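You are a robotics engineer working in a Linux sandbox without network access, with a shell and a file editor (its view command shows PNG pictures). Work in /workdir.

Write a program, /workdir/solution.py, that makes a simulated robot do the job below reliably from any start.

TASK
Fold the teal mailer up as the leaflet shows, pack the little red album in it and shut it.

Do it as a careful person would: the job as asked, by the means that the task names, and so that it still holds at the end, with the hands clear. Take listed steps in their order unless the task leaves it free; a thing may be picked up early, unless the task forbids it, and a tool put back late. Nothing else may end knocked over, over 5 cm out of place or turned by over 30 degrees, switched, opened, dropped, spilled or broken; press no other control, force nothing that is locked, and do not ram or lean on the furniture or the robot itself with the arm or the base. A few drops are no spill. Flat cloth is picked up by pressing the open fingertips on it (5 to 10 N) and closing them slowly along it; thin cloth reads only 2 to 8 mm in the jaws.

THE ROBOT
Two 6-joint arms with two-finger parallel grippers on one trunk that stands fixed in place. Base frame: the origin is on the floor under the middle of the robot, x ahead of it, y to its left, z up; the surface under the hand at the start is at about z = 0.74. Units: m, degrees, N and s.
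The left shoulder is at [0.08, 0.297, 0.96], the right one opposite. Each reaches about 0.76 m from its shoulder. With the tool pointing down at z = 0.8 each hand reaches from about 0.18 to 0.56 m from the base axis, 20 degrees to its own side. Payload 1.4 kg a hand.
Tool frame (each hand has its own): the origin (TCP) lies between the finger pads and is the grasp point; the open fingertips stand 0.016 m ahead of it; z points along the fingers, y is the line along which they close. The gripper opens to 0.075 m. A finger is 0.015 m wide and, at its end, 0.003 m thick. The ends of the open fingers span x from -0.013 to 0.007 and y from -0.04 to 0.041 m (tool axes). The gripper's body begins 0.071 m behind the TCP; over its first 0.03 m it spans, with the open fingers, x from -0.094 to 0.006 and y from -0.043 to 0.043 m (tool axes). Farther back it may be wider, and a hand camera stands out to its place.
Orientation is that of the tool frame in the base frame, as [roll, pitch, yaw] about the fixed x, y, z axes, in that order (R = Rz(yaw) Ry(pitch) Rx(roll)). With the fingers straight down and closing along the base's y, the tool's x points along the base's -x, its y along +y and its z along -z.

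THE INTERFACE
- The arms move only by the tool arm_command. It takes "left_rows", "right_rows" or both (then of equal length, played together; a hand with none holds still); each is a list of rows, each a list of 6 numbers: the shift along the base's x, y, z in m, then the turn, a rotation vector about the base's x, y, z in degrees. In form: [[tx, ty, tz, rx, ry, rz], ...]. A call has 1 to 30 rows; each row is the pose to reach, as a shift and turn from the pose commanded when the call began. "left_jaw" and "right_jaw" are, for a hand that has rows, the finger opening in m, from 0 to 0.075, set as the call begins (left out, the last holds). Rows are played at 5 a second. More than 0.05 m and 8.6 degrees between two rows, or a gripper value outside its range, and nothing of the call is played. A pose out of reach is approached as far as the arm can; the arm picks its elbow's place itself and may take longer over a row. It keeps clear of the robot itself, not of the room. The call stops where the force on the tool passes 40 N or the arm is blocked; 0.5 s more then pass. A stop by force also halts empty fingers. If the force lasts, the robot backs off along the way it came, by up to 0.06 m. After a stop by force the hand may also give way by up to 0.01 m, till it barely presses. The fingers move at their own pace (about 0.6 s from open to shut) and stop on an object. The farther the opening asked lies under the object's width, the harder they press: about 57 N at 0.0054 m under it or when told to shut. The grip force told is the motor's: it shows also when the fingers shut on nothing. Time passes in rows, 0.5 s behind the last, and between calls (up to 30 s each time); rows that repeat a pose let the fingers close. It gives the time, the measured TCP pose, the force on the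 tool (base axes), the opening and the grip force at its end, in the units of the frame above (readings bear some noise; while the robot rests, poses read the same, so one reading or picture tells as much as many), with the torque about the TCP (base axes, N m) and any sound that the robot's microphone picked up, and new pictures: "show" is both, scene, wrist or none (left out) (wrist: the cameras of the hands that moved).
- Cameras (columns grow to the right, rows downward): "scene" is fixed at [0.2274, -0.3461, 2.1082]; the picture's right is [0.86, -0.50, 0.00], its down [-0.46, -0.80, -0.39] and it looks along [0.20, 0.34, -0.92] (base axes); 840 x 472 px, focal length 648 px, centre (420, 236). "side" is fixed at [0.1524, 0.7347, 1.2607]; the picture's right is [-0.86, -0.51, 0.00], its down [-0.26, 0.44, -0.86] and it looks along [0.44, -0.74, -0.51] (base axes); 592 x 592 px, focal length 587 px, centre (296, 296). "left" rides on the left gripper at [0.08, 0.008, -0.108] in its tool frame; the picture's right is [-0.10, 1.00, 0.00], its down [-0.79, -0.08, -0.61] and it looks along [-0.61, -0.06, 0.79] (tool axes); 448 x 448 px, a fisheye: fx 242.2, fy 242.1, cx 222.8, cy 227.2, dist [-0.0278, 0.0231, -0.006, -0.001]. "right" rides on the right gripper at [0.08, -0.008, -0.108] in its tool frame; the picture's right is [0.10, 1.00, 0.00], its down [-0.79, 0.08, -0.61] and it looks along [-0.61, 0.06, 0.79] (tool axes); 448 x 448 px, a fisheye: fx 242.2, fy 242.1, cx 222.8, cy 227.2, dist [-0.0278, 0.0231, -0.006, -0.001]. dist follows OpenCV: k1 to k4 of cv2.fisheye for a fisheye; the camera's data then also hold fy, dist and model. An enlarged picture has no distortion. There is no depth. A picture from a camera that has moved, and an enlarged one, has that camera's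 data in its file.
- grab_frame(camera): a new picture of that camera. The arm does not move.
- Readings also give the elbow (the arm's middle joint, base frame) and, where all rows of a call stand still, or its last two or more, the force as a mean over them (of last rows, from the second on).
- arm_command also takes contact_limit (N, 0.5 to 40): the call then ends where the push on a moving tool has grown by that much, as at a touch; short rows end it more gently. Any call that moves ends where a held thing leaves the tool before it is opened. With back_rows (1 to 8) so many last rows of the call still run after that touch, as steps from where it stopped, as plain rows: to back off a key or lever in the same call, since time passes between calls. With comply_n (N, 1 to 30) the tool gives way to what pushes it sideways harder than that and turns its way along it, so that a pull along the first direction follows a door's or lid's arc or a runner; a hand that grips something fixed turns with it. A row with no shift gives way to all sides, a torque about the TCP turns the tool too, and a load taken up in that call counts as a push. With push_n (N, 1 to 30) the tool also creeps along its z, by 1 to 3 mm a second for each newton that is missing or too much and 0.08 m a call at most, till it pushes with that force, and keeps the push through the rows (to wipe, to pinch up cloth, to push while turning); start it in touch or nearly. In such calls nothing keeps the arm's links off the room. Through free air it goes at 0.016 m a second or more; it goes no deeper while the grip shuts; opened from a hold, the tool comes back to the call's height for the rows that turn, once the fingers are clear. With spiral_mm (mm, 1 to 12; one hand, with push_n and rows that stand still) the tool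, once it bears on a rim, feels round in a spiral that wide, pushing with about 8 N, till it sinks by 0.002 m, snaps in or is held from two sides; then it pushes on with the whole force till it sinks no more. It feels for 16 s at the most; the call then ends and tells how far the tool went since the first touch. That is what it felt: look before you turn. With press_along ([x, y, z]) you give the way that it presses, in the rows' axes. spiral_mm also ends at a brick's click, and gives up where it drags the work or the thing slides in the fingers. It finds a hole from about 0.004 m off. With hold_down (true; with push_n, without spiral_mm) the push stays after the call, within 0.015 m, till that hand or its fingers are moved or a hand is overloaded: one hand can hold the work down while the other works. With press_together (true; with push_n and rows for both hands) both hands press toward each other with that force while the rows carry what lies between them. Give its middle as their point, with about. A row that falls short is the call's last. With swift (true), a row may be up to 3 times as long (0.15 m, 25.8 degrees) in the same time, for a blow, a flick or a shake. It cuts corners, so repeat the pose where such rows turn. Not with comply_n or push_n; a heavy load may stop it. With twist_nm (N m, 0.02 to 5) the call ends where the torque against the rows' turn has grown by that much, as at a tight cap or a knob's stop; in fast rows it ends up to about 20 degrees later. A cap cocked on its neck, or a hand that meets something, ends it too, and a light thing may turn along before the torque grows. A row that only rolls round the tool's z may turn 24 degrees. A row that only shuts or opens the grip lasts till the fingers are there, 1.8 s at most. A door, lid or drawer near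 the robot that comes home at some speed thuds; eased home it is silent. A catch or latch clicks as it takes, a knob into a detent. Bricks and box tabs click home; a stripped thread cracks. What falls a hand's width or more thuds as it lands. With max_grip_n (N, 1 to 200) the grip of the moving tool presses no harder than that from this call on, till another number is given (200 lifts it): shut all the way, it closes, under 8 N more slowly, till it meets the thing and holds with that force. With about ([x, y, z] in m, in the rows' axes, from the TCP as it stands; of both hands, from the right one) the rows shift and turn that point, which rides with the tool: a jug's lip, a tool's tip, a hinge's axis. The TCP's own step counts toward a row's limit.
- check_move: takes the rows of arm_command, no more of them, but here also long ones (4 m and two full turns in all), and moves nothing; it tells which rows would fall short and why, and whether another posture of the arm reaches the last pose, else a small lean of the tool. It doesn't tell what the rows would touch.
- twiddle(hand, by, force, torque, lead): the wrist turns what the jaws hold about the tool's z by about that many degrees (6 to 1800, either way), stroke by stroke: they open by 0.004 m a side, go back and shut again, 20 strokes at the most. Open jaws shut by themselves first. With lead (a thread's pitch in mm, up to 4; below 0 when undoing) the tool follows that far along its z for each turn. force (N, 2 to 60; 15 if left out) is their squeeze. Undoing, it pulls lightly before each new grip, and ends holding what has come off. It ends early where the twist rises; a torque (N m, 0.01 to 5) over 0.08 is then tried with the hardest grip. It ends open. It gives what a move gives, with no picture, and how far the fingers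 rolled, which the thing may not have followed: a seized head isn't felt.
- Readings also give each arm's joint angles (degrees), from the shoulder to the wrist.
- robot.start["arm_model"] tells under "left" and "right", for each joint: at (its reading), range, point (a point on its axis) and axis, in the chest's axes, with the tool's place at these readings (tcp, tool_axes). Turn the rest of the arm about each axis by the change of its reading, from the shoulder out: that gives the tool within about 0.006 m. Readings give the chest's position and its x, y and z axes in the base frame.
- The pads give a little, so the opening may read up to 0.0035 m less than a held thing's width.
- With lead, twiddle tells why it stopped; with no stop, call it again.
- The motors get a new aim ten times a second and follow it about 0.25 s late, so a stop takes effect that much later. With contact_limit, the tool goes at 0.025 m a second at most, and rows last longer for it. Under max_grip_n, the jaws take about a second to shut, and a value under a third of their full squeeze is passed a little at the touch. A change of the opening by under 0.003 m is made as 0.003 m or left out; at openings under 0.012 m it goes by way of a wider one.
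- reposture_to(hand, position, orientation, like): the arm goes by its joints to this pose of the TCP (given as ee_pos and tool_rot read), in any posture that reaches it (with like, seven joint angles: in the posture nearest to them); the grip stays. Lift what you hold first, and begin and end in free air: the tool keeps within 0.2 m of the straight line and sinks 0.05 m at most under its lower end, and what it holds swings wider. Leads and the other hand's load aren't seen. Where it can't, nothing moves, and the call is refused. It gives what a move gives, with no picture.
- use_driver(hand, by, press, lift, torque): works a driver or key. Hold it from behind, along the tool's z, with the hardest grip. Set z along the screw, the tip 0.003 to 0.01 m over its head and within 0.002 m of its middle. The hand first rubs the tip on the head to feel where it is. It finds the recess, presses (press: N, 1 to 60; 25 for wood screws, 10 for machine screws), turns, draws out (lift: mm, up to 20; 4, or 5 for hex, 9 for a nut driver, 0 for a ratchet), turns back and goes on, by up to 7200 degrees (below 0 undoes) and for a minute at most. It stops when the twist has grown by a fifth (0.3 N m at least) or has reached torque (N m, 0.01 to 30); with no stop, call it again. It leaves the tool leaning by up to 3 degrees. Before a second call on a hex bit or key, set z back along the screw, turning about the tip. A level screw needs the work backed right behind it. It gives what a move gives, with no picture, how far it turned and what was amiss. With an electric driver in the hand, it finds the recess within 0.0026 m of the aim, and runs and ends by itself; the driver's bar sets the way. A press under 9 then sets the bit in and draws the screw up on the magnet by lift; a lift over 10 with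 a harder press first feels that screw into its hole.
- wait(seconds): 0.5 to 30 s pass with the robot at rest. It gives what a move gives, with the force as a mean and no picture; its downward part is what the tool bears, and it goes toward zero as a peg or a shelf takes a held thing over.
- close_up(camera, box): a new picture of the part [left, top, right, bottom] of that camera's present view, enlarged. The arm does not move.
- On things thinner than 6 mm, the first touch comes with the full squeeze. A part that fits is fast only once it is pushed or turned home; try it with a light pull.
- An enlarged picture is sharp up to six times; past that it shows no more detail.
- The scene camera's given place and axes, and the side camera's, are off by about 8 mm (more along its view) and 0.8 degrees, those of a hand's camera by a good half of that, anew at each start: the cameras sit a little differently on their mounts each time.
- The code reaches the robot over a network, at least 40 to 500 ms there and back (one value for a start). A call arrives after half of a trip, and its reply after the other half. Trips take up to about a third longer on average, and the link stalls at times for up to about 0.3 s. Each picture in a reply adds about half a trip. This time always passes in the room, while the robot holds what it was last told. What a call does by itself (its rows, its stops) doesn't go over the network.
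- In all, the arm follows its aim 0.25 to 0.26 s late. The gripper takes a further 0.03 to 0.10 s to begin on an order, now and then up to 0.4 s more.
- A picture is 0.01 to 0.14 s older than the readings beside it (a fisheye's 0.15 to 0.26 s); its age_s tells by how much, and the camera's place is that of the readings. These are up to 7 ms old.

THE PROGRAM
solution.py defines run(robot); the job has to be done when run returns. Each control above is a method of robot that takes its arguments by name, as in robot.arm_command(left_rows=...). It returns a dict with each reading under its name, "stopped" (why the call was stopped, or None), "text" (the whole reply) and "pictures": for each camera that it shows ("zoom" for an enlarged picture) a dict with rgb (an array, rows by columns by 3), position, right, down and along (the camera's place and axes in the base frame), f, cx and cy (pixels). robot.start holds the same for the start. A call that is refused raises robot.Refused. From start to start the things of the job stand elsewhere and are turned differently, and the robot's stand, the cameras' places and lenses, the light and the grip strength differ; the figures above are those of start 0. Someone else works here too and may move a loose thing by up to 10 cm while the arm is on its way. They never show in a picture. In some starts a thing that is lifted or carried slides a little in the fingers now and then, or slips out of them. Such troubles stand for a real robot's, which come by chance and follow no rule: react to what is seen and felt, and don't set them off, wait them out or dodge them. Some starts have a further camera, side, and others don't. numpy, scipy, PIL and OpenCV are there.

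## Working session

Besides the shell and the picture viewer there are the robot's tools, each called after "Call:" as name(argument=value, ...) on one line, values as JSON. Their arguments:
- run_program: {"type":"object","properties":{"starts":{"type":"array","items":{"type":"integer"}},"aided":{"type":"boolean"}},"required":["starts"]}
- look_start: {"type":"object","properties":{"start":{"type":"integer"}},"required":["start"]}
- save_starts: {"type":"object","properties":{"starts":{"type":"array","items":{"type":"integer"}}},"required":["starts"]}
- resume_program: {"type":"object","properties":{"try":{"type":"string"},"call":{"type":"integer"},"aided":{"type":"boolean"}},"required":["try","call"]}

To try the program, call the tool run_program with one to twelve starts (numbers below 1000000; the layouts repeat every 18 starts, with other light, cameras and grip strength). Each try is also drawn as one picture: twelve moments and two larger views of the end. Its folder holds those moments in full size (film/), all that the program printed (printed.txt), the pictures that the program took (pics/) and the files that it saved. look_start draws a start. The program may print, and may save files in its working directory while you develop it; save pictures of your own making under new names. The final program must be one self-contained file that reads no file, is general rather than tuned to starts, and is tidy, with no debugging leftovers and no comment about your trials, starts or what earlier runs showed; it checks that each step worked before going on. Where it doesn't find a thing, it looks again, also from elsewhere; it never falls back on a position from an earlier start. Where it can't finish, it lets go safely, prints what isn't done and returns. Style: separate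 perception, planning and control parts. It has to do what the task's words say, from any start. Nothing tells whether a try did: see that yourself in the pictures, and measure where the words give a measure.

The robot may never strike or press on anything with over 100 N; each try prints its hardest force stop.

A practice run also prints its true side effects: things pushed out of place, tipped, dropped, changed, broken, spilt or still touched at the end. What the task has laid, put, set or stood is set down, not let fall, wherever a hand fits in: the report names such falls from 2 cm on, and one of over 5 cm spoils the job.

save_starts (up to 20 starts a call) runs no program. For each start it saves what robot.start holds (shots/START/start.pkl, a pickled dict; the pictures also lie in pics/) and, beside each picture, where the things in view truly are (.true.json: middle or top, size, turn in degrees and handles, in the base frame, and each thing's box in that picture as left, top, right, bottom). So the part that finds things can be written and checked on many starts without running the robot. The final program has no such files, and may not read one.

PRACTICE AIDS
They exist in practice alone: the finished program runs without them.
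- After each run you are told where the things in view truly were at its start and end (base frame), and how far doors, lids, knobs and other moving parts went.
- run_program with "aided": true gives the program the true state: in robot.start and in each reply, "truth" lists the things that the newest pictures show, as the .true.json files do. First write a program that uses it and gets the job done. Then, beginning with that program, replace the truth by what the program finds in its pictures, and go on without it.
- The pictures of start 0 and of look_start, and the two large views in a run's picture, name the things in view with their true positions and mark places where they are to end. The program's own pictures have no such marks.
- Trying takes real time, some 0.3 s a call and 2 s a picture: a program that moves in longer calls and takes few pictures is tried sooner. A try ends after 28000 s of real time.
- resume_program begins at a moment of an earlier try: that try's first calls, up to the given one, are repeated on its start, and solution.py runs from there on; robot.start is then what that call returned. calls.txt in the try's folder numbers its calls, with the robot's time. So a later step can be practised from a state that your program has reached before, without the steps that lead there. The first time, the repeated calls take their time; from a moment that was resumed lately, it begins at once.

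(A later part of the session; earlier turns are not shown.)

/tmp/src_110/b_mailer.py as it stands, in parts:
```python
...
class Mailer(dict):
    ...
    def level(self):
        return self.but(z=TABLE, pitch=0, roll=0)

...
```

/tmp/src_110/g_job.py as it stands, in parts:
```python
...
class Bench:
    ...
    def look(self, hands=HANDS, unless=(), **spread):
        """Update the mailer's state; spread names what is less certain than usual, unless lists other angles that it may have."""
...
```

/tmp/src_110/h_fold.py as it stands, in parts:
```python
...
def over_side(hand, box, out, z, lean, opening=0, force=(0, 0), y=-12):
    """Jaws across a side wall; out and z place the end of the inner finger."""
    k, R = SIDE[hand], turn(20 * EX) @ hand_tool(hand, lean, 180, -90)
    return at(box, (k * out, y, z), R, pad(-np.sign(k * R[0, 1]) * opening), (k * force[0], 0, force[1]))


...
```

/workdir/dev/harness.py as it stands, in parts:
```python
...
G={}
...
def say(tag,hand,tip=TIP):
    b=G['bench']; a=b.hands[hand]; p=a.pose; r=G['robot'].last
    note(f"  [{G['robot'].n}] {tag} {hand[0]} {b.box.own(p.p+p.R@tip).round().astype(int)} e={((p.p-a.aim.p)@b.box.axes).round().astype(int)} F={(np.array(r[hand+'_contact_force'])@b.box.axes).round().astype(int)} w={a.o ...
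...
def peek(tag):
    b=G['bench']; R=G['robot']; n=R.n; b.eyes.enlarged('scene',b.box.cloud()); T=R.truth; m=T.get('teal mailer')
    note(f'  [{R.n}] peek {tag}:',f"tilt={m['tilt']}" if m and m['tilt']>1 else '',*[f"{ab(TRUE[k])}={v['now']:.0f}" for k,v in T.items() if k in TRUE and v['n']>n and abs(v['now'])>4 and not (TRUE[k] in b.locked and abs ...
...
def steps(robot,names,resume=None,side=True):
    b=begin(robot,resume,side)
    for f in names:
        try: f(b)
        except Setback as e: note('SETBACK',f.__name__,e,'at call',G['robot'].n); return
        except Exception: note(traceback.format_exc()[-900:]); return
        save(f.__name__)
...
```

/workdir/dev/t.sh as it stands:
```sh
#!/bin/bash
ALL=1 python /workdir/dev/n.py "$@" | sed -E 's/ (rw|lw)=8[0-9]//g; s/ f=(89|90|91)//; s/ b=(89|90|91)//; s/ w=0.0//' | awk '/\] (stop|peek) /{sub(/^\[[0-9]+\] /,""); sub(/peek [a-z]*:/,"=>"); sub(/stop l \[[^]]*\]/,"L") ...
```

```bash
cd /workdir; cat src/f_control.py; cat dev/harness.py; cat dev/u.sh dev/n.py
```

```text
from e_plan import *

FRICTION = vec(0.2, 1.25, 0.8, 0.6, 0.7, 0.55)
STIFFNESS = vec(80, 80, 80, 10, 10, 10) * 1000 * np.pi / 180


class Arm:
    """What is known of one arm. aim is the true pose that is wanted; command is what the motors were told for it."""

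    def __init__(self, hand, reply):
        self.hand, self.errors = hand, ArmErrors(hand, ArmErrors.USUAL)
        self.travel, self.trim, self.contact = np.zeros(6), np.zeros(6), TIP
        self.read(reply)
        self.jaw = self.opening
        self.forget_command()

    def read(self, reply):
        R = Rotation.from_euler("xyz", reply[f"{self.hand}_tool_rot"], degrees=True).as_matrix()
        self.reading = Pose(1000 * np.array(reply[f"{self.hand}_ee_pos"], float), R)
        self.opening = 1000 * reply[f"{self.hand}_grip_width"]
        self.posture = [float(angle) for angle in reply[f"{self.hand}_joint angles"]]

    @property
    def pose(self):
        return self.errors.true_pose(self.reading, self.travel)

    def forget_command(self):
        self.command, self.aim, self.trim = self.reading, self.pose, np.zeros(6)

    def joint_error(self):
        return self.errors.read_joints(self.pose) - self.errors.read_joints(self.aim)

    def commands(self, aims):
        """Lead each aim by the joints' friction, and by their give under the force that is to be exerted."""
        before, last, commands = self.errors.read_joints(self.aim), self.command, []
        for aim in aims:
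            q = self.errors.read_joints(aim)
            self.travel = np.where(np.abs(q - before) > 0.02, np.sign(q - before), self.travel)
            _, points, axes = linkage(self.hand, q)
            give = np.cross(axes, aim.p + aim.R @ self.contact - points) @ aim.force / STIFFNESS
            led = q + (FRICTION + BACKLASH) * self.travel + give + self.trim
            p, R, _ = linkage(self.hand, np.clip(led, LIMITS[:, 0] - [0, 0, 4, 0, 0, 0], LIMITS[:, 1]))[0]
            shift, rotation = p - last.p, turn_of(R @ last.R.T)
            last = Pose(last.p + shift * min(1, 48 / (norm(shift) + 1e-9)), turn(rotation * min(1, 8.4 / (norm(rotation) + 1e-9))) @ last.R)
            commands.append(last)
            before = q
        return commands


class Hands:
    """Moves both arms through true poses."""

    def __init__(self, robot):
        self.robot, self.heard = robot, ""
        self.arms = {hand: Arm(hand, robot.start) for hand in HANDS}

    def __getitem__(self, hand):
        return self.arms[hand]

    def take(self, reply):
        for arm in self.arms.values():
            arm.read(reply)
        self.heard += str(reply.get("heard") or "")
        return reply

    def wait(self, seconds):
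        self.take(self.robot.wait(seconds=seconds))

    def move(self, ways, jaws=(), step=25, swing=6, rows=1, hold=2, **options):
        """ways gives a pose or a list of poses for each hand; each leg takes at least so many rows."""
        jaws = dict(jaws)
        ways = {**{hand: self[hand].aim for hand in jaws}, **ways}
        ways = {hand: [self[hand].aim] + ([way] if isinstance(way, Pose) else list(way)) for hand, way in ways.items()}
        aims = {hand: [] for hand in ways}
        for i in range(1, max(map(len, ways.values()))):
            legs = {hand: (way[min(i - 1, len(way) - 1)], way[min(i, len(way) - 1)]) for hand, way in ways.items()}
            n = int(np.ceil(max(max(norm(b.p - a.p) / step, norm(turn_of(b.R @ a.R.T)) / swing, norm(b.force - a.force) / 3, rows)
                                for a, b in legs.values()) - 1e-6))
            for hand, (a, b) in legs.items():
                rotation = turn_of(b.R @ a.R.T)
                aims[hand] += [Pose(a.p + (b.p - a.p) * t, turn(rotation * t) @ a.R, a.force + (b.force - a.force) * t)
                               for t in np.arange(1, n + 1) / n]
        aims = {hand: way + way[-1:] * hold for hand, way in aims.items()}
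        for first in range(0, max(map(len, aims.values())), 30):
            self.play({hand: way[first:first + 30] for hand, way in aims.items()}, jaws, options)

    def play(self, aims, jaws, options, chances=2):
        """One call to the robot. It is taken up again if it only stopped because open jaws lost touch with card."""
        arguments, commands = dict(options), {hand: self[hand].commands(way) for hand, way in aims.items()}
        for hand, way in commands.items():
            start = self[hand].command
            arguments[f"{hand}_rows"] = [np.r_[(pose.p - start.p) / 1000, turn_of(pose.R @ start.R.T)].tolist() for pose in way]
            if hand in jaws:
                self[hand].jaw = jaws[hand]
                arguments[f"{hand}_jaw"] = jaws[hand] / 1000
        try:
            reply = self.take(self.robot.arm_command(**arguments))
        except self.robot.Refused as refusal:
            raise Setback(f"a move was refused: {refusal}") from refusal
        if reason := reply["stopped"]:
            ways = {hand: aims.get(hand, [self[hand].aim] * max(map(len, aims.values()))) for hand in HANDS}
            for arm in self.arms.values():
                arm.forget_command()
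            brushed = re.search(r"row (\d+) \((left|right) hand\): the held thing", reason)
            if chances and brushed and self[brushed[2]].jaw > 0:
                return self.play({hand: way[int(brushed[1]) - 1:] for hand, way in ways.items()}, jaws, options, chances - 1)
            raise (Halt if "held thing" in reason or "blocked" in reason else Setback)(reason)
        short = {hand: int(row) for hand, row in re.findall(r"(left|right) hand out of reach[^:]*: row (\d+)", reply["text"])}
        last = min(short.values(), default=0) - 1
        for hand in aims:
            self[hand].command, self[hand].aim = commands[hand][last], aims[hand][last]
        for hand in short:
            self.anchor(hand)
        if short:
            raise Halt(f"the {' and '.join(short)} hand fell short")

    def anchor(self, hand):
        """After a move that fell short, make the commanded pose the present one."""
        arm = self[hand]
        angles = Rotation.from_matrix(arm.reading.R).as_euler("xyz", degrees=True).tolist()
        with suppress(self.robot.Refused):
            self.take(self.robot.reposture_to(hand=hand, position=(arm.reading.p / 1000).tolist(), orientation=angles, like=arm.posture))
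        arm.forget_command()

    def go(self, hand, way, jaw=None, **options):
        self.move({hand: way}, {} if jaw is None else {hand: jaw}, **options)

    def grip(self, jaws, **options):
        self.move({}, jaws, hold=4, **options)

    def settle(self, *hands, tolerance=2.0):
        """Take out what is left of the error, in free air."""
        for _ in range(3):
            off = [self[h] for h in hands if norm(self[h].pose.p - self[h].aim.p) > tolerance
                   or norm(turn_of(self[h].pose.R @ self[h].aim.R.T)) > 1.5]
            if not off:
                return
            for arm in off:
                error = arm.joint_error()
                large = np.abs(error) > 0.15
                arm.travel = np.where(large, -np.sign(error), arm.travel)
                arm.trim = np.clip(arm.trim - 0.7 * error * large, -1.5, 1.5)
            self.move({arm.hand: arm.aim for arm in off})


class Eyes:
    """Takes pictures and corrects their cameras' places."""

    def __init__(self, robot, hands):
        self.robot, self.hands = robot, hands
        self.fixed = {name: View(picture) for name, picture in robot.start["pictures"].items() if name in ("scene", "side")}
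        self.offsets = {name: np.zeros(6) for name in self.fixed}

    def snap(self, camera):
        return View(self.robot.grab_frame(camera=camera)["pictures"][camera])

    def wrist(self, hand):
        view, arm = self.snap(hand), self.hands[hand]
        view.position, view.axes = arm.errors.true_camera(view.position, view.axes, arm.reading, arm.travel)
        return view

    def enlarged(self, camera, points, border=45):
        """A fixed camera's picture of the part of its view that holds the points, or of all of it."""
        whole = self.fixed[camera]
        pixels, edge = whole.project(points), border * whole.density(points.mean(0))
        box = np.clip([pixels.min(0) - edge, pixels.max(0) + edge], 0, whole.size[::-1]).astype(int)
        if (box[1] - box[0]).min() < 30:
            view = self.snap(camera)
        else:
            view = View(self.robot.close_up(camera=camera, box=box.ravel().tolist())["pictures"]["zoom"])
        view.move(self.offsets[camera])
        return view

    def align(self, camera, box):
        """Correct a fixed camera's place by the flat mailer; tells whether it saw enough of it."""
        self.offsets[camera] = np.zeros(6)
        fit = fit_edges([self.enlarged(camera, box.cloud())], box, {}, (10, 1), (35, 25, 15, 8, 5, 3, 3))
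        self.offsets[camera] = fit.offsets[0]
        return fit.agreeing > 100

    def views(self, box, hands=HANDS, border=45):
        views = [self.enlarged(camera, box.cloud(), border) for camera in self.fixed] + [self.wrist(hand) for hand in hands]
        for view in views:
            view.scale = max(view.density(box.origin), 1.2)
        return views
"""dev wrapper: notes, truth comparison, overlays, state save/resume"""
import sys,pickle,time,os,traceback,copy; sys.path.insert(0,'/workdir/src')
import g_job,f_control,e_plan,d_see,h_fold,i_shut,j_run
from j_run import *
np.set_printoptions(precision=1,suppress=True,linewidth=200)
LOG=open('notes.txt','a')
def note(*a): print(*a,file=LOG,flush=True)
ab=lambda k:''.join(w[0] for w in k.split())
TRUE={'front wall':'front','back wall':'back','lid':'lid','tuck flap':'tuck'}
for s in ('left','right'): TRUE.update({f'{s} front ear':f'{s} front ear',f'{s} back ear':f'{s} back ear',f'{s} lid wing':f'{s} wing',f'{s} outer wall':f'{s} outer',f'{s} wall top':f'{s} top',f'{s} inner wall':f'{s} inner'})
class Proxy:
    def __init__(s,robot,side=True):
        s.robot=robot; s.n=0; s.truth={}; s.Refused=robot.Refused; s.start=dict(robot.start); s.last=robot.start; s.take(robot.start)
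        if not side: s.start['pictures']={k:v for k,v in s.start['pictures'].items() if k!='side'}
    def take(s,r):
        if 'left_ee_pos' in r: s.last=r
        for t in r.get('truth') or []: s.truth[t['name'].replace('teal mailer ','')]=dict(t,n=s.n)
    def __getattr__(s,name):
        def call(**k):
            s.n+=1; r=getattr(s.robot,name)(**k); s.take(r)
            extra=[l[:150] for l in r['text'].split('\n') if l and not any(l.startswith(x) for x in ('time','left_','right_','chest','left joints allow','right joints allow','stops so far'))] if name=='arm_command' else []
            if extra: note('   !',s.n,extra)
            return r
        return call
G={}
def draw(view,m,size=400):
    im=np.ascontiguousarray(view.data['rgb'][...,::-1]).copy(); st=m.stacked(); P=rim_points(st); px=view.project(P); vis=unhidden(st,rim_points(st,out=1.0),view.position)
    for p,v in zip(px,vis):
        if v and np.abs(p).max()<5000: cv2.circle(im,(int(p[0]*8),int(p[1]*8)),7,(255,0,255),-1,cv2.LINE_AA,3)
    H,W=im.shape[:2]
    if W>H: c=int(np.clip(np.median(px[:,0]),H//2,W-H//2)); im=im[:,c-H//2:c+H//2]
    return cv2.resize(im,(size,size),interpolation=cv2.INTER_AREA)
def compare(box,since):
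    R=G['robot']; T=R.truth; out=[]; m=T.get('teal mailer')
    if m and m['n']>=since:
        off=G.get('off',np.zeros(3)); p=turn(EZ*off[2])@(np.array([*m['centre'][:2],0])*1000-G.get('c0',ZERO))+G.get('c0',ZERO)+[*off[:2],0]
        out.append(f"dxy={(box.origin-p)[:2].round().astype(int)} dyaw={box['yaw']-m['yaw']-off[2]:.0f} tilt={m['tilt']}")
    for k,v in T.items():
        if k in TRUE and v['n']>=since and (abs(v['now'])>4 or abs(box[TRUE[k]])>4) and not (TRUE[k] in G['bench'].locked and abs(v['now']-90)<3):
            e=box[TRUE[k]]-v['now']; out.append(f"{ab(TRUE[k])}={v['now']:.0f}"+(f"({e:+.0f})" if abs(e)>=2.5 else ''))
    return ' '.join(out)
def seen(views,fit,spread):
    R=G['robot']; m=fit.box; box=G['bench'].box
    note(f"  [{R.n}] look {m.origin[:2].round().astype(int)} {m['yaw']:.0f} z{m['z']-TABLE:.0f} p{m['pitch']:.0f} r{m['roll']:.0f} n{fit.agreeing} b{100*bare_share(views,m):.0f} |",compare(m,R.n-len(views)+1) if R.truth else ' '.join(f"{ab(k)}={m[k]:.0f}" for k in HINGES if abs(m[k])>4 and k not in G['bench'].locked))
    cv2.imwrite(f'look_{R.n:04d}.jpg',np.hstack([draw(v,m) for v in views]))
    pickle.dump(([({k:(cv2.imencode('.png',x)[1] if k=='rgb' else x) for k,x in v.data.items()},v.position,v.axes) for v in views],dict(box),spread,dict(m),{k:v for k,v in R.truth.items() if v['n']>R.n-len(views)},G.get('off'),G.get('c0')),open(f'look_{R.n:04d}.pkl','wb'))
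def say(tag,hand,tip=TIP):
    b=G['bench']; a=b.hands[hand]; p=a.pose; r=G['robot'].last
    note(f"  [{G['robot'].n}] {tag} {hand[0]} {b.box.own(p.p+p.R@tip).round().astype(int)} e={((p.p-a.aim.p)@b.box.axes).round().astype(int)} F={(np.array(r[hand+'_contact_force'])@b.box.axes).round().astype(int)} w={a.opening:.1f}")
def way_logged(hand,*a,**k):
    t=time.time(); way,cost=e_plan.plan_way(hand,*a,**k)
    if cost>3: note(f'    [{G["robot"].n}] travel {hand} cost {cost:.1f}')
    return way,cost
def album_logged(views,*a,**k):
    A=d_see.find_album(views,*a,**k); t=G['robot'].truth.get('little red album')
    note(f'  [{G["robot"].n}] album',A and (A.centre.round(),round(A.yaw)),(A.centre[:2]-np.array(t['centre'][:2])*1000-G.get('off',ZERO)[:2],round(wrap(A.yaw-t['yaw'],180))) if A and t else '')
    pickle.dump(([({k:(cv2.imencode('.png',x)[1] if k=='rgb' else x) for k,x in v.data.items()},v.position,v.axes) for v in views],a,t,G.get('off')),open(f'album_{G["robot"].n:04d}.pkl','wb')); return A
def solve_logged(S,box):
    out=d_see.solve_arm_errors(S,box); pickle.dump((S,dict(box)),open('sightings.pkl','wb')); t=G['robot'].truth.get('teal mailer')
    if t: G['c0']=np.array([*t['centre'][:2],0])*1000; G['off']=np.r_[out[1].origin[:2]-G['c0'][:2],out[1]['yaw']-t['yaw']]
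    note('  calib',[len(v) for v in S.values()],f'misfit {out[2]:.2f}','off',G.get('off')); return out
g_job.seen=seen; g_job.plan_way=way_logged; g_job.find_album=i_shut.find_album=album_logged; g_job.solve_arm_errors=solve_logged; g_job.say=say; g_job.note=note
def save(name):
    b=G['bench']; R=G['robot']
    if G.get('saved')==R.n: return
    G['saved']=R.n
    st=dict(n=R.n,arms=b.hands.arms,offsets=b.eyes.offsets,fixed={k:v.data for k,v in b.eyes.fixed.items()},bench={k:v for k,v in vars(b).items() if k not in('hands','eyes')},G={k:G[k] for k in('off','c0') if k in G})
    pickle.dump(st,open(f'state_{R.n}.pkl','wb')); note(f'=== {name} done at call {R.n}')
def peek(tag):
    b=G['bench']; R=G['robot']; n=R.n; b.eyes.enlarged('scene',b.box.cloud()); T=R.truth; m=T.get('teal mailer')
    note(f'  [{R.n}] peek {tag}:',f"tilt={m['tilt']}" if m and m['tilt']>1 else '',*[f"{ab(TRUE[k])}={v['now']:.0f}" for k,v in T.items() if k in TRUE and v['n']>n and abs(v['now'])>4 and not (TRUE[k] in b.locked and abs(v['now']-90)<3)])
def grips(): note('   grips',*[f'{h[0]}:{g.x:.0f},{g.y:.0f},{g.heading:.0f}' for h,g in G['bench'].grips.items()])
for M in (g_job,h_fold,i_shut,j_run): M.mark=save; M.say=say; M.note=note; M.peek=peek; M.grips=grips
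def begin(robot,resume=None,side=True):
    R=G['robot']=Proxy(robot,side)
    if resume:
        st=pickle.load(open(f'/workdir/runs/{resume[0]}/state_{resume[1]}.pkl','rb')); R.n=st['n']; G.update(st['G'])
        b=Bench.__new__(Bench); b.hands=Hands.__new__(Hands); b.hands.robot=R; b.hands.heard=''; b.hands.arms=st['arms']
        b.eyes=Eyes.__new__(Eyes); b.eyes.robot=R; b.eyes.hands=b.hands; b.eyes.offsets=st['offsets']; b.eyes.fixed={k:View(v) for k,v in st['fixed'].items() if side or k=='scene'}; vars(b).update(st['bench'])
    else: b=Bench(R)
    G['bench']=b; return b
def steps(robot,names,resume=None,side=True):
    b=begin(robot,resume,side)
    for f in names:
        try: f(b)
        except Setback as e: note('SETBACK',f.__name__,e,'at call',G['robot'].n); return
        except Exception: note(traceback.format_exc()[-900:]); return
        save(f.__name__)
def stages(robot,first=0,last=99,resume=None,side=True,extra=()):
    b=begin(robot,resume,side)
    for _,*S in list(extra)+STAGES[first:last]:
        try: carry_out(b,S)
        except Setback as e: note('GAVE UP',e,'at call',G['robot'].n); break
        except Exception: note(traceback.format_exc()[-900:]); return
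    if last>=len(STAGES):
        for h in HANDS:
            with suppress(Setback): b.withdraw(h)
#!/bin/bash
W=200 bash /workdir/dev/t.sh "$@" | sed -E 's/ (lt|li|rt|ri)=[0-9]+(\([+-][0-9]+\))?//g; s/astride //; s/ w=[0-9.]+ \|/ |/' | awk '/^want/{printf "\n%s ",$0; j=1; next} j{printf "%s",$0; j=0; next} NF{printf "\n%s",$0} END{print ""}' | cut -c1-170
#!/usr/bin/env python3
"""n.py [run] [from-step] : compact notes; only looks that are off, and the last of each step"""
import sys,glob,re,os
a=sys.argv[1:]; run=a[0] if a and a[0]!='-' else sorted(os.listdir('/workdir/runs'))[-1][:3]; frm=a[1] if len(a)>1 else None; ALL=os.environ.get('ALL'); only=os.environ.get('S')
for d in sorted(glob.glob(f'/workdir/runs/{run}_*')):
    if only and d.split('start')[-1] not in only.split(','): continue
    print('##',d.split('_')[-1]); L=open(d+'/notes.txt').read().replace('array','').replace('np.float64','').split('\n')[:-1]
    if frm:
        k=[i for i,l in enumerate(L) if l.startswith('=== '+frm)]
        L=L[k[0]+1:] if k else (L if not any('calib' in l for l in L) else L[-3:])
    for i,l in enumerate(L):
        nxt=L[i+1] if i+1<len(L) else '==='
        if '] look' in l:
            errs=[abs(int(x)) for x in re.findall(r'\(([+-]\d+)\)',re.sub(r' [lr][ti]=\S+','',l))]; m=re.search(r'dxy=\[\s*(-?\d+)\s+(-?\d+)\]',l)
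            bad=max(errs,default=0)>=6 or (m and max(abs(int(m[1])),abs(int(m[2])))>=3)
            if not(ALL or bad or nxt.startswith(('===','SETB'))): continue
            l=re.sub(r'dxy=\[\s*-?[01]\s+-?[01]\] ?','',l); l=re.sub(r'dyaw=-?[01] ','',l); l=re.sub(r' [zpr]-?[01](?= )','',l); l=re.sub(r'tilt=[01] ?','',l); l=re.sub(r' [lr][fb]e=-?\d(?= |$)','',l); l=l.replace(' look','')
        if l.startswith('==='): l=l.replace(' done at call','')
        if os.environ.get('V') and re.search(os.environ['V'],l): continue
        print(re.sub(r'\[ +','[',re.sub(r' +',' ',l)).strip()[:int(os.environ.get('W',170))])
```

```bash
cd /workdir; S=103,106,104,109 bash dev/u.sh 111 fold_left_ears | grep -v '^$' | awk '/^##/{c=0} {c++} c<17' | cut -c1-150; ls runs/111_start103 | head -30; grep "===" runs/111_start103/notes.txt runs/111_start106/notes.txt | grep -E "fold_back_wall|left_ears|raise|front_wall"
```

```text
## start103 | => tilt=8 lfe=87 lbe=91 b=92
[231] [377 31] -93 n795 b3 | lfe=87 f=81 lbe=91 b=82
[240] [384 30] -94 n762 b6 | lfe=87 lo=16 f=87 lbe=91 b=82
[245] [384 30] -94 n711 b11 | lfe=87 lo=69 f=87 lbe=91 b=81
=== raise 247 | => lfe=90 lo=90 f=87 lbe=94 b=82 | => lfe=90 lo=90 f=87 lbe=94 b=84
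[252] down l [-73 -7 19] e=[3 6 4] F=[-2 -2 2] | => lfe=90 lo=90 f=87 lbe=94 b=85
[254] squeeze l [-87 -7 22] e=[1 5 5] F=[-1 1 4] | => lfe=90 lo=90 f=87 lbe=90 b=83
[256] lever l [-89 -10 17] e=[0 3 2] F=[-4 1 16] | => lfe=90 lo=90 f=87 lbe=90 b=83
[258] lever l [-89 -10 16] e=[1 2 1] F=[-5 1 21] | => lfe=90 lo=90 f=87 lbe=90 b=83
[260] lever l [-90 -14 13] e=[-1 -1 -3] F=[-4 2 25] | => lfe=90 lo=90 f=87 lbe=90 b=83
SETBACK fold_left_wall the left wall's tabs did not click home
[272] [371 28] -91 p2 n514 b3 | dxy=[-2 2] tilt=2 lfe=90 lo=90 f=83(+3) b=83 ro=1(+6)
=== recover 272
[280] [374 27] -92 z2 p2 n608 b7 | tilt=2 lfe=90 lo=90 f=83 lbe=90 b=83 ro=1(+4)
=== raise 281 | => tilt=2 lfe=90 lo=90 f=83 lbe=90 b=83 | => tilt=2 lfe=90 lo=90 f=83 lbe=90 b=83
[286] down l [-77 -11 12] e=[-1 1 -2] F=[-2 -2 1] | => tilt=2 lfe=90 lo=90 f=83 lbe=90 b=83
## start104 | => tilt=6 lfe=88 lbe=93 f=87
[220] [373 29] -92 n802 b2 | lfe=88 lbe=93 f=81 b=83
[229] [376 27] -92 n664 b3 | lfe=88 lo=16 lbe=92 f=87 b=81
[234] [376 27] -93 n630 b3 | lfe=88 lo=70 lbe=92 f=86 b=81
=== raise 236 | => lfe=91 lo=90 lbe=94 f=86 b=82 | => lfe=91 lo=90 lbe=95 f=86 b=83
[241] down l [-75 -5 21] e=[1 8 4] F=[-2 -1 3] | => lfe=90 lo=90 lbe=92 f=86 b=86
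[243] squeeze l [-89 -5 23] e=[-1 7 5] F=[-1 0 2] | => lfe=90 lo=90 lbe=90 f=86 b=86
! 245 ['heard: click, click']
[245] lever l [-92 -7 21] e=[-3 6 4] F=[-5 0 19] | => lfe=90 lo=90 lbe=90 f=86 b=86
[254] [376 28] -93 n804 b3 | f=87 b=88
[257] seat l [-83 -24 39] e=[0 -11 -18] F=[2 2 4] | => f=87 b=88
[264] seat l [-88 -14 58] e=[-2 -1 0] F=[0 0 16] | => f=86 b=88
[271] seat l [-90 -14 57] e=[-1 -1 0] F=[-1 1 18] | => f=86 b=88
[278] [376 29] -92 n800 b3 | f=87 b=88
=== fold_left_wall 278
[287] [382 32] -84 n699 b4 | f=88 b=88
## start106 | => tilt=7 lfe=87 f=88 lbe=92 b=92
[229] [377 30] -94 n785 b2 | lfe=86 f=82 lbe=92 b=83
[238] [378 28] -94 z2 n902 b3 | lfe=86 lo=16 lbe=92 b=81
[243] [379 28] -94 n808 b4 | lfe=87 lo=70 f=88 lbe=92 b=81
=== raise 245 | => lfe=90 lo=90 f=87 lbe=94 b=82 | => lfe=90 lo=90 f=87 lbe=94 b=83
[250] down l [-76 -5 19] e=[0 7 4] F=[-1 -2 2] | => lfe=90 lo=90 f=87 lbe=92 b=85
[252] squeeze l [-89 -6 20] e=[-1 6 4] F=[-2 2 2] | => lfe=90 lo=90 f=87 lbe=90 b=83
[254] lever l [-93 -8 17] e=[-3 4 2] F=[-5 1 15] | => lfe=90 lo=90 f=87 lbe=90 b=84
[256] lever l [-93 -8 17] e=[-3 4 2] F=[-3 3 21] | => lfe=90 lo=90 f=87 lbe=90 b=84
[258] lever l [-95 -12 13] e=[-5 1 -2] F=[-5 2 27] | => lfe=90 lo=90 f=87 lbe=90 b=84
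SETBACK fold_left_wall the left wall's tabs did not click home
[270] [372 28] -93 z4 p2 n773 b2 | tilt=3 lfe=90 lo=90 f=83 b=84
=== recover 270
[278] [372 27] -93 z4 p2 n789 b2 | tilt=3 lfe=90 lo=90 f=83 lbe=90(-10) b=84
=== raise 279 | => tilt=3 lfe=90 lo=90 f=83 lbe=90 b=84 | => tilt=3 lfe=90 lo=90 f=83 lbe=90 b=84
[284] down l [-77 -11 13] e=[-1 1 0] F=[-1 -2 0] | => tilt=3 lfe=90 lo=90 f=83 lbe=90 b=84
## start109 | => tilt=4 lbe=93 b=92 lfe=85 f=85
[231] [376 31] -93 n912 b2 | lbe=93 b=83 lfe=85 f=81
[240] [381 30] -94 z2 p2 n784 b4 | lbe=93 b=82 lo=19 lfe=85 f=88
[245] [381 30] -94 n801 b7 | lbe=93 b=82 lo=72 lfe=87 f=87
=== raise 247 | => lbe=94 b=82 lo=90 lfe=90 f=87 | => lbe=94 b=83 lo=90 lfe=90 f=87
[252] down l [-76 -1 25] e=[0 11 8] F=[-2 -2 4] | => lbe=90 b=86 lo=90 lfe=90 f=87
[254] squeeze l [-89 -1 26] e=[-1 10 8] F=[-2 1 2] | => lbe=90 b=86 lo=90 lfe=90 f=87
! 256 ['heard: click, click']
[256] lever l [-91 -3 22] e=[-2 9 6] F=[-5 0 17] | => lbe=90 b=86 lo=90 lfe=90 f=87
[265] [382 30] -94 n652 b4 | b=88 f=87
[270] seat l [-84 -25 40] e=[-1 -12 -17] F=[2 2 3] | => b=88 f=87
[277] seat l [-84 -27 38] e=[2 -14 -19] F=[3 1 3] | => b=88 f=87
[284] seat l [-90 -16 55] e=[-1 -4 -2] F=[0 -2 16] | => b=88 f=87
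[291] [380 32] -93 n571 b4 | b=88 f=87
=== fold_left_wall 291
[300] [385 34] -85 n668 b3 | b=88 f=88
album_0068.pkl
album_0071.pkl
album_0077.pkl
album_0093.pkl
calls.txt
film
film.png
look_0067.jpg
look_0067.pkl
look_0083.jpg
look_0083.pkl
look_0092.jpg
look_0092.pkl
look_0100.jpg
look_0100.pkl
look_0106.jpg
look_0106.pkl
look_0119.jpg
look_0119.pkl
look_0128.jpg
look_0128.pkl
look_0137.jpg
look_0137.pkl
look_0142.jpg
look_0142.pkl
look_0154.jpg
look_0154.pkl
look_0159.jpg
look_0159.pkl
look_0170.jpg
runs/111_start103/notes.txt:=== take_front_wall done at call 137
runs/111_start103/notes.txt:=== fold_front_wall done at call 170
runs/111_start103/notes.txt:=== fold_back_wall done at call 195
runs/111_start103/notes.txt:=== fold_left_ears done at call 222
runs/111_start103/notes.txt:=== raise done at call 247
runs/111_start103/notes.txt:=== raise done at call 281
runs/111_start103/notes.txt:=== raise done at call 315
runs/111_start103/notes.txt:=== raise done at call 350
runs/111_start106/notes.txt:=== take_front_wall done at call 136
runs/111_start106/notes.txt:=== fold_front_wall done at call 169
runs/111_start106/notes.txt:=== fold_back_wall done at call 191
runs/111_start106/notes.txt:=== fold_left_ears done at call 220
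runs/111_start106/notes.txt:=== raise done at call 245
runs/111_start106/notes.txt:=== raise done at call 279
runs/111_start106/notes.txt:=== raise done at call 312
runs/111_start106/notes.txt:=== raise done at call 346
```

```bash
cd /workdir; cat src/e_plan.py | sed -n 1,95p; cat dev/t6.py | head -60
```

```text
from d_see import *


def tool(lean, toward, x_heading):
    """Fingers down, then leaned so that they point toward one azimuth; the tool's x began along the other."""
    return turn(cross(bearing(toward), EZ) * lean) @ frame(-EZ, bearing(x_heading))


def hand_tool(hand, lean, toward, x_heading):
    """As tool for the right hand, mirrored for the left."""
    return tool(lean, toward, x_heading) if hand == "right" else tool(lean, 180 - toward, 180 - x_heading)


def pad(opening):
    """The end of the finger on the tool's y side; a negative opening gives the other one."""
    return vec(-2, opening / 2, 16)


def at(box, point, R, tip=TIP, force=ZERO):
    """The pose with its tip at a point; point, orientation and force are in the mailer's frame."""
    R = box.axes @ R
    return Pose(box.origin + box.axes @ np.asarray(point, float) - R @ tip, R, box.axes @ np.asarray(force, float))


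def reach_out(hand, point, lean, force=ZERO):
    """Fingertips at a point of the base frame, leaning away from the hand's shoulder."""
    out = azimuth(point - SHOULDER[hand])
    R = tool(lean, out, out + 180)
    return Pose(point - R @ TIP, R, np.asarray(force, float))


def drawn_back(pose, distance):
    return Pose(pose.p - pose.R[:, 2] * distance, pose.R)


def shifted(pose, shift):
    return Pose(pose.p + shift, pose.R, pose.force)


def halfway(hand, start, goal):
    """Between two poses, turned the way round that the joints allow."""
    return Pose((start.p + goal.p) / 2, linkage(hand, (joints(hand, start) + joints(hand, goal)) / 2)[0].R)


def above_table(pose, opening):
    """Raised as far as is needed to keep the hand off the table."""
    return shifted(pose, max(0, TABLE + 7 - hand_points(pose, opening)[:, 2].min()) * EZ)


def rest_pose(hand):
    return reach_out(hand, vec(260, -400 * SIDE[hand], 905), 0)


class Pinch(namedtuple("Pinch", "panel x y heading flip z", defaults=[CARD / 2])):
    """A grip on a panel: place of the TCP and heading of the fingers in the flat blank; flip is the side of the tool's y."""

    def pose(self, box, force=ZERO):
        R, t = box.frames()[self.panel]
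        z, y = bearing(self.heading), self.flip * EZ
        return Pose(R @ vec(self.x, self.y, self.z) + t, R @ np.array([cross(y, z), y, z]).T, box.axes @ np.asarray(force, float))

    def as_held(self, box, pose):
        R, t = box.frames()[self.panel]
        x, y, _ = (pose.p - t) @ R
        return self._replace(x=x, y=y, heading=self.heading + wrap(azimuth(pose.R[:, 2] @ R) - self.heading))


def plan_way(hand, start, goal, opening, things, other_hand, room=25.0):
    """Poses that lead through free air from start to goal, and what is left of the cost of coming near anything."""
    trees = cKDTree(things), cKDTree(other_hand)
    q0, q1, rotation = joints(hand, start), joints(hand, goal), turn_of(goal.R @ start.R.T)
    tips = start.p + start.R @ TIP, goal.p + goal.R @ TIP

    def way(x, by_joints):
        for t in np.linspace(0, 1, 13)[1:]:
            s = np.clip((t - x[6]) / (1 - x[6] - x[7]), 0, 1)
            R = linkage(hand, q0 + (q1 - q0) * s)[0].R if by_joints and t < 1 else turn(rotation * s) @ start.R
            detour = [np.interp(t, [0, 0.25, 0.75, 1], [0, a, b, 0]) for a, b in zip(x[:3], x[3:6])]
            yield Pose(tips[0] * (1 - t) + tips[1] * t + detour - R @ TIP, R)

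    def gaps(pose):
        points = hand_points(pose, opening)
        body = np.vstack([points, wrist_points(hand, pose)])
        return vec(trees[0].query(body, distance_upper_bound=room)[0].min(),
                   trees[1].query(body, distance_upper_bound=room + 15)[0].min() - 15,
                   points[:, 2].min() - TABLE + 5, trunk_gap(points), 4 * margin(hand, pose))

    def cost(x, by_joints, bound):
        total, q = (norm(x[:3]) + norm(x[3:6])) / 330, q0
        for pose in list(way(x, by_joints))[:-1]:
            before, q = q, joints(hand, pose)
            total += max(0, np.abs(q - before).max() - 25) / 5 + 10 * np.sum(np.maximum(0, 1 - gaps(pose) / room) ** 2)
            if total > bound:
                break
        return total
import sys; sys.path.insert(0,'/workdir/src')
from i_shut import *
np.set_printoptions(precision=0,suppress=True,linewidth=200)
def led(hand,pose,contact=TIP):
    q=joints(hand,pose); _,pts,ax=linkage(hand,q)
    give=np.cross(ax,pose.p+pose.R@contact-pts)@pose.force/STIFFNESS
    return linkage(hand,q+give)[0]
def body(hand,pose,o): return np.vstack([hand_points(pose,o),wrist_points(hand,pose)])
def gap(L,ol,R,orr):
    A=body('left',L,ol); B=body('right',R,orr); d,i=cKDTree(B).query(A); k=d.argmin()
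    return round(d[k]),((A[k]-L.p)@L.R).round(),((B[i[k]]-R.p)@R.R).round()
if __name__=='__main__':
  for yaw in (-85,-95,-75):
    box=flat_mailer(374,32,yaw).but(front=88)
    R=led('right',FRONT_GRIP.pose(box,-4*EZ))
    print(yaw)
    for a,k in (((92,82,45,30),{}),((64,79,42,52,(-1,-1)),{}),((52,56,25,52,(-1,-2)),{}),((55,20,0,42,(0,-1)),{}),((55,15,-3,42),{}),((88,17,-3),{}),((90,16,-13),dict(force=(0,-14))),((90,16,-13),dict(force=(0,-27))),((90,72,0,35),{}),((86,57,0),dict(force=(0,-12)))):
        o=a[3] if len(a)>3 else 0
        print('  ',a,k,*[gap(led('left',over_side('left',box,*a,**k,y=y)),o,R,2)[0] for y in (-12,0)],gap(led('left',over_side('left',box,*a,**k)),o,R,2)[1:], margin('left',led('left',over_side('left',box,*a,**k))).round())
```

```bash
cd /workdir; sed -i "s/if k in TRUE and v\['n'\]>n and abs(v\['now'\])>4 and not/if k in TRUE and v['n']>n and abs(v['now'])>G.get('least',4) and not/" dev/harness.py
cat > solution.py <<'EOF'
import sys; sys.path.insert(0,'/workdir/dev')
from harness import *
G['least']=0.5
def roll(bench, hand='left'):
    hands, box = bench.hands, bench.box.level()
    def finger(*place, **more): return over_side(hand, box, *place, **more)
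    hands.go(hand, [finger(64, 79, 42, 52, (-1, -1)), finger(52, 56, 25, 52, (-1, -2))], 52, step=8)
    peek('over')
    hands.go(hand, finger(55, 38, 15, 45, (0, -2)), 45, step=8)
    peek('mid')
    hands.go(hand, [finger(55, 20, 0, 42, (0, -1)), finger(55, 15, -3, 42)], 42, step=8, hold=3)
    say('down', hand); peek('down'); bench.look()
    for o in (34,26,20,15):
        hands.go(hand, finger(90-o/2*1.6, 16, -3, o), o, rows=2, hold=3)
        say('o%d'%o, hand); peek('o')
    hands.go(hand, finger(88, 17, -3), 0, rows=3, hold=6)
    say('squeeze', hand); peek('squeeze'); bench.look()
    hands.go(hand, finger(90, 16, -13, force=(0, -14)), 0, swing=4, hold=4, max_grip_n=15)
    say('lever', hand); peek('lever'); bench.look()
def run(robot): steps(robot,[roll],resume=('111_start103',247))
EOF
```

```text
(no output)
```

Call:
resume_program(try="111_start103", call=247, aided=true)

```text
start 103: the program ran to its end; ended at 486 s after 31 calls; force stops 0; side effects: swap box front is still touched; swap box left side is still touched; swap box left inner is still touched; picture: runs/112_start103/film.png
truly, at the start (base frame, m): teal mailer middle [0.361, 0.214, 0.741], turned -78.0 degrees; little red album middle [0.497, -0.177, 0.751], turned -78.0 degrees; teal mailer inside top [0.365, 0.214, 0.743], turned -78.0 degrees; teal mailer left front ear middle [0.254, 0.309, 0.741], turned to -0.0 degrees (shut 90.0, open 0.0); teal mailer left outer wall middle [0.336, 0.331, 0.741], turned to -0.0 degrees (shut 90.0, open 0.0); teal mailer front wall middle [0.278, 0.196, 0.741], turned to 0.0 degrees (shut 90.0, open 0.0); teal mailer left wall top middle [0.33, 0.36, 0.741], turned to 0.0 degrees (shut 90.0, open 0.0); teal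 mailer left inner wall middle [0.323, 0.389, 0.741], turned to 0.0 degrees (shut 90.0, open 0.0); teal mailer left back ear middle [0.419, 0.345, 0.741], turned to 0.0 degrees (shut 90.0, open 0.0); teal mailer back wall middle [0.445, 0.232, 0.741], turned to -0.0 degrees (shut 90.0, open 0.0); teal mailer right front ear middle [0.303, 0.083, 0.741], turned to -0.0 degrees (shut 90.0, open 0.0); teal mailer right outer wall middle [0.386, 0.096, 0.741], turned to -0.0 degrees (shut 90.0, open 0.0); teal mailer right wall top middle [0.393, 0.067, 0.741], turned to 0.0 degrees (shut 90.0, open 0.0); teal mailer left lid wing middle [0.507, 0.349, 0.741], turned to 0.0 degrees (shut 90.0, open 0.0); teal mailer right back ear middle [0.468, 0.118, 0.741], turned to 0.0 degrees (shut 90.0, open 0.0); teal mailer lid middle [0.527, 0.249, 0.741], turned to -0.0 degrees (shut 90.0, open 0.0)
truly, at the end (base frame, m): teal mailer middle [0.383, 0.026, 0.741], turned -94.0 degrees; little red album middle [0.614, -0.181, 0.751], turned -82.0 degrees; teal mailer inside top [0.387, 0.026, 0.743], turned -94.0 degrees; teal mailer left inner wall middle [0.389, 0.112, 0.77], turned to 104.9 degrees (shut 90.0, open 0.0); teal mailer left outer wall middle [0.389, 0.119, 0.768], turned to 90.5 degrees (shut 90.0, open 0.0); teal mailer left front ear middle [0.354, 0.118, 0.768], turned to 90.0 degrees (shut 90.0, open 0.0); teal mailer left wall top middle [0.389, 0.115, 0.795], turned to 75.4 degrees (shut 90.0, open 0.0); teal mailer left back ear middle [0.425, 0.113, 0.77], turned to 90.1 degrees (shut 90.0, open 0.0); teal mailer right front ear middle [0.314, -0.086, 0.767], turned to -0.9 degrees (shut 90.0, open 0.0); teal mailer front wall middle [0.322, 0.03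, 0.768], turned to 86.5 degrees (shut 90.0, open 0.0); teal mailer right outer wall middle [0.374, -0.094, 0.742], turned to 0.9 degrees (shut 90.0, open 0.0); teal mailer right wall top middle [0.372, -0.124, 0.742], turned to 1.2 degrees (shut 90.0, open 0.0); teal mailer left lid wing middle [0.46, 0.122, 0.853], turned to 1.4 degrees (shut 90.0, open 0.0); teal mailer back wall middle [0.445, 0.022, 0.768], turned to 83.3 degrees (shut 90.0, open 0.0); teal mailer right back ear middle [0.437, -0.094, 0.767], turned to -0.9 degrees (shut 90.0, open 0.0); teal mailer right inner wall middle [0.37, -0.153, 0.744], turned to 0.4 degrees (shut 90.0, open 0.0)
truly, parts that move: teal mailer left front ear turns from 90 (shut) to 0 (open) degrees: -0 at the start, -12 to 146 on the way, 90 at the end; teal mailer left outer wall turns from 90 (shut) to 0 (open) degrees: -0 at the start, -0 to 90.5 on the way, 90.5 at the end; teal mailer front wall turns from 90 (shut) to 0 (open) degrees: 0 at the start, 0 to 140.4 on the way, 86.5 at the end; teal mailer left wall top turns from 90 (shut) to 0 (open) degrees: 0 at the start, 0 to 94.6 on the way, 75.4 at the end; teal mailer left inner wall turns from 90 (shut) to 0 (open) degrees: 0 at the start, -1.4 to 112.8 on the way, 104.9 at the end; teal mailer left back ear turns from 90 (shut) to 0 (open) degrees: 0 at the start, -8.6 to 153.5 on the way, 90.1 at the end; teal mailer back wall turns from 90 (shut) to 0 (open) degrees: -0 at the start, -0 to 92.4 on the way, 83.3 at the end; teal mailer right front ear turns from 90 (shut) to 0 (open) degrees: -0 at the start, -12 to 0.2 on the way, -0.9 at the end
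```

```bash
cd /workdir; cut -c1-200 runs/112_start103/notes.txt; ls runs/112_start103/*.jpg; ls runs/112_start103/pics | tail -8; python - <<'EOF'
import cv2,glob,numpy as np
fs=sorted(glob.glob('/workdir/runs/112_start103/look_*.jpg'))
cv2.imwrite('/tmp/a.png',np.vstack([cv2.imread(f) for f in fs]))
EOF
```

```text
  [249] peek over:  lt=73 li=13 rfe=-1 lo=90 f=87 lfe=90 lbe=94 ro=1 lw=2 rt=1 rbe=-1 b=82 l=1
  [251] peek mid:  lt=84 li=31 rfe=-1 lo=90 f=87 lfe=90 lbe=95 ro=1 lw=2 rt=1 rbe=-1 b=83 l=1
  [252] down l [-73  -7  19] e=[2 6 3] F=[-1 -3  2] w=41.9
  [253] peek down:  lt=92 li=47 rfe=-1 lo=90 f=87 lfe=90 lbe=93 ro=1 lw=1 rt=1 rbe=-1 b=85 l=1
  [257] look [384  30] -94 z-0 p0 r0 n526 b10 | dxy=[1 0] dyaw=-0 tilt=0 lt=92(-53) li=47(-39) lo=90(-17) f=87 lfe=90 lbe=93(-4) b=85
  [258] o34 l [-78  -6  19] e=[2 6 2] F=[2 2 0] w=32.2
  [259] peek o:  lt=93 li=55 rfe=-1 lo=90 f=87 lfe=90 lbe=92 ro=1 lw=1 rt=1 rbe=-1 b=85 l=1
  [260] o26 l [-82  -6  19] e=[1 6 2] F=[0 2 1] w=24.6
  [261] peek o:  lt=95 li=64 rfe=-1 lo=90 f=87 lfe=90 lbe=92 ro=1 lw=1 rt=1 rbe=-1 b=86
  [262] o20 l [-82  -7  20] e=[2 5 3] F=[-1  3  0] w=21.2
  [263] peek o:  lt=86 li=76 rfe=-1 lo=90 f=87 lfe=91 lbe=92 ro=1 lw=1 rt=1 rbe=-1 b=84
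   ! 264 ['stopped in row 5 (left hand): the held thing left the tool; the commanded pose is now the measured one']
  [265] o15 l [-84  -9  20] e=[1 3 3] F=[0 0 5] w=15.0
  [266] peek o:  lt=72 li=100 rfe=-1 lo=89 f=87 lfe=90 lbe=89 ro=1 lw=1 rt=1 rbe=-1 b=83
  [267] squeeze l [-86  -9  20] e=[2 2 2] F=[-2  1  2] w=8.5
  [268] peek squeeze:  lt=67 li=113 rfe=-1 lo=90 f=86 lfe=90 lbe=90 ro=1 lw=1 rt=1 rbe=-1 b=83
  [272] look [382  27] -94 z-0 p-0 r0 n540 b10 | dxy=[0 0] dyaw=-0 tilt=0 lt=67(-28) li=113(-105) lo=90(-15) f=86 lfe=90 lbe=90 b=83
  [273] lever l [-90 -10  16] e=[3 0 0] F=[-4  2 16] w=14.3
  [274] peek lever:  lt=75 li=105 rfe=-1 lo=90 f=86 lfe=90 lbe=90 ro=1 lw=1 rt=1 rbe=-1 b=83
  [278] look [382  26] -94 z-2 p1 r0 n478 b8 | dxy=[ 0 -1] dyaw=-0 tilt=0 lt=75(-36) li=105(-97) lo=90 f=86 lfe=90(-3) lbe=90 b=83
=== roll done at call 278
runs/112_start103/look_0257.jpg
runs/112_start103/look_0272.jpg
runs/112_start103/look_0278.jpg
313_zoom.json
313_zoom.png
314_zoom.json
314_zoom.png
315_left.json
315_left.png
316_right.json
316_right.png
```

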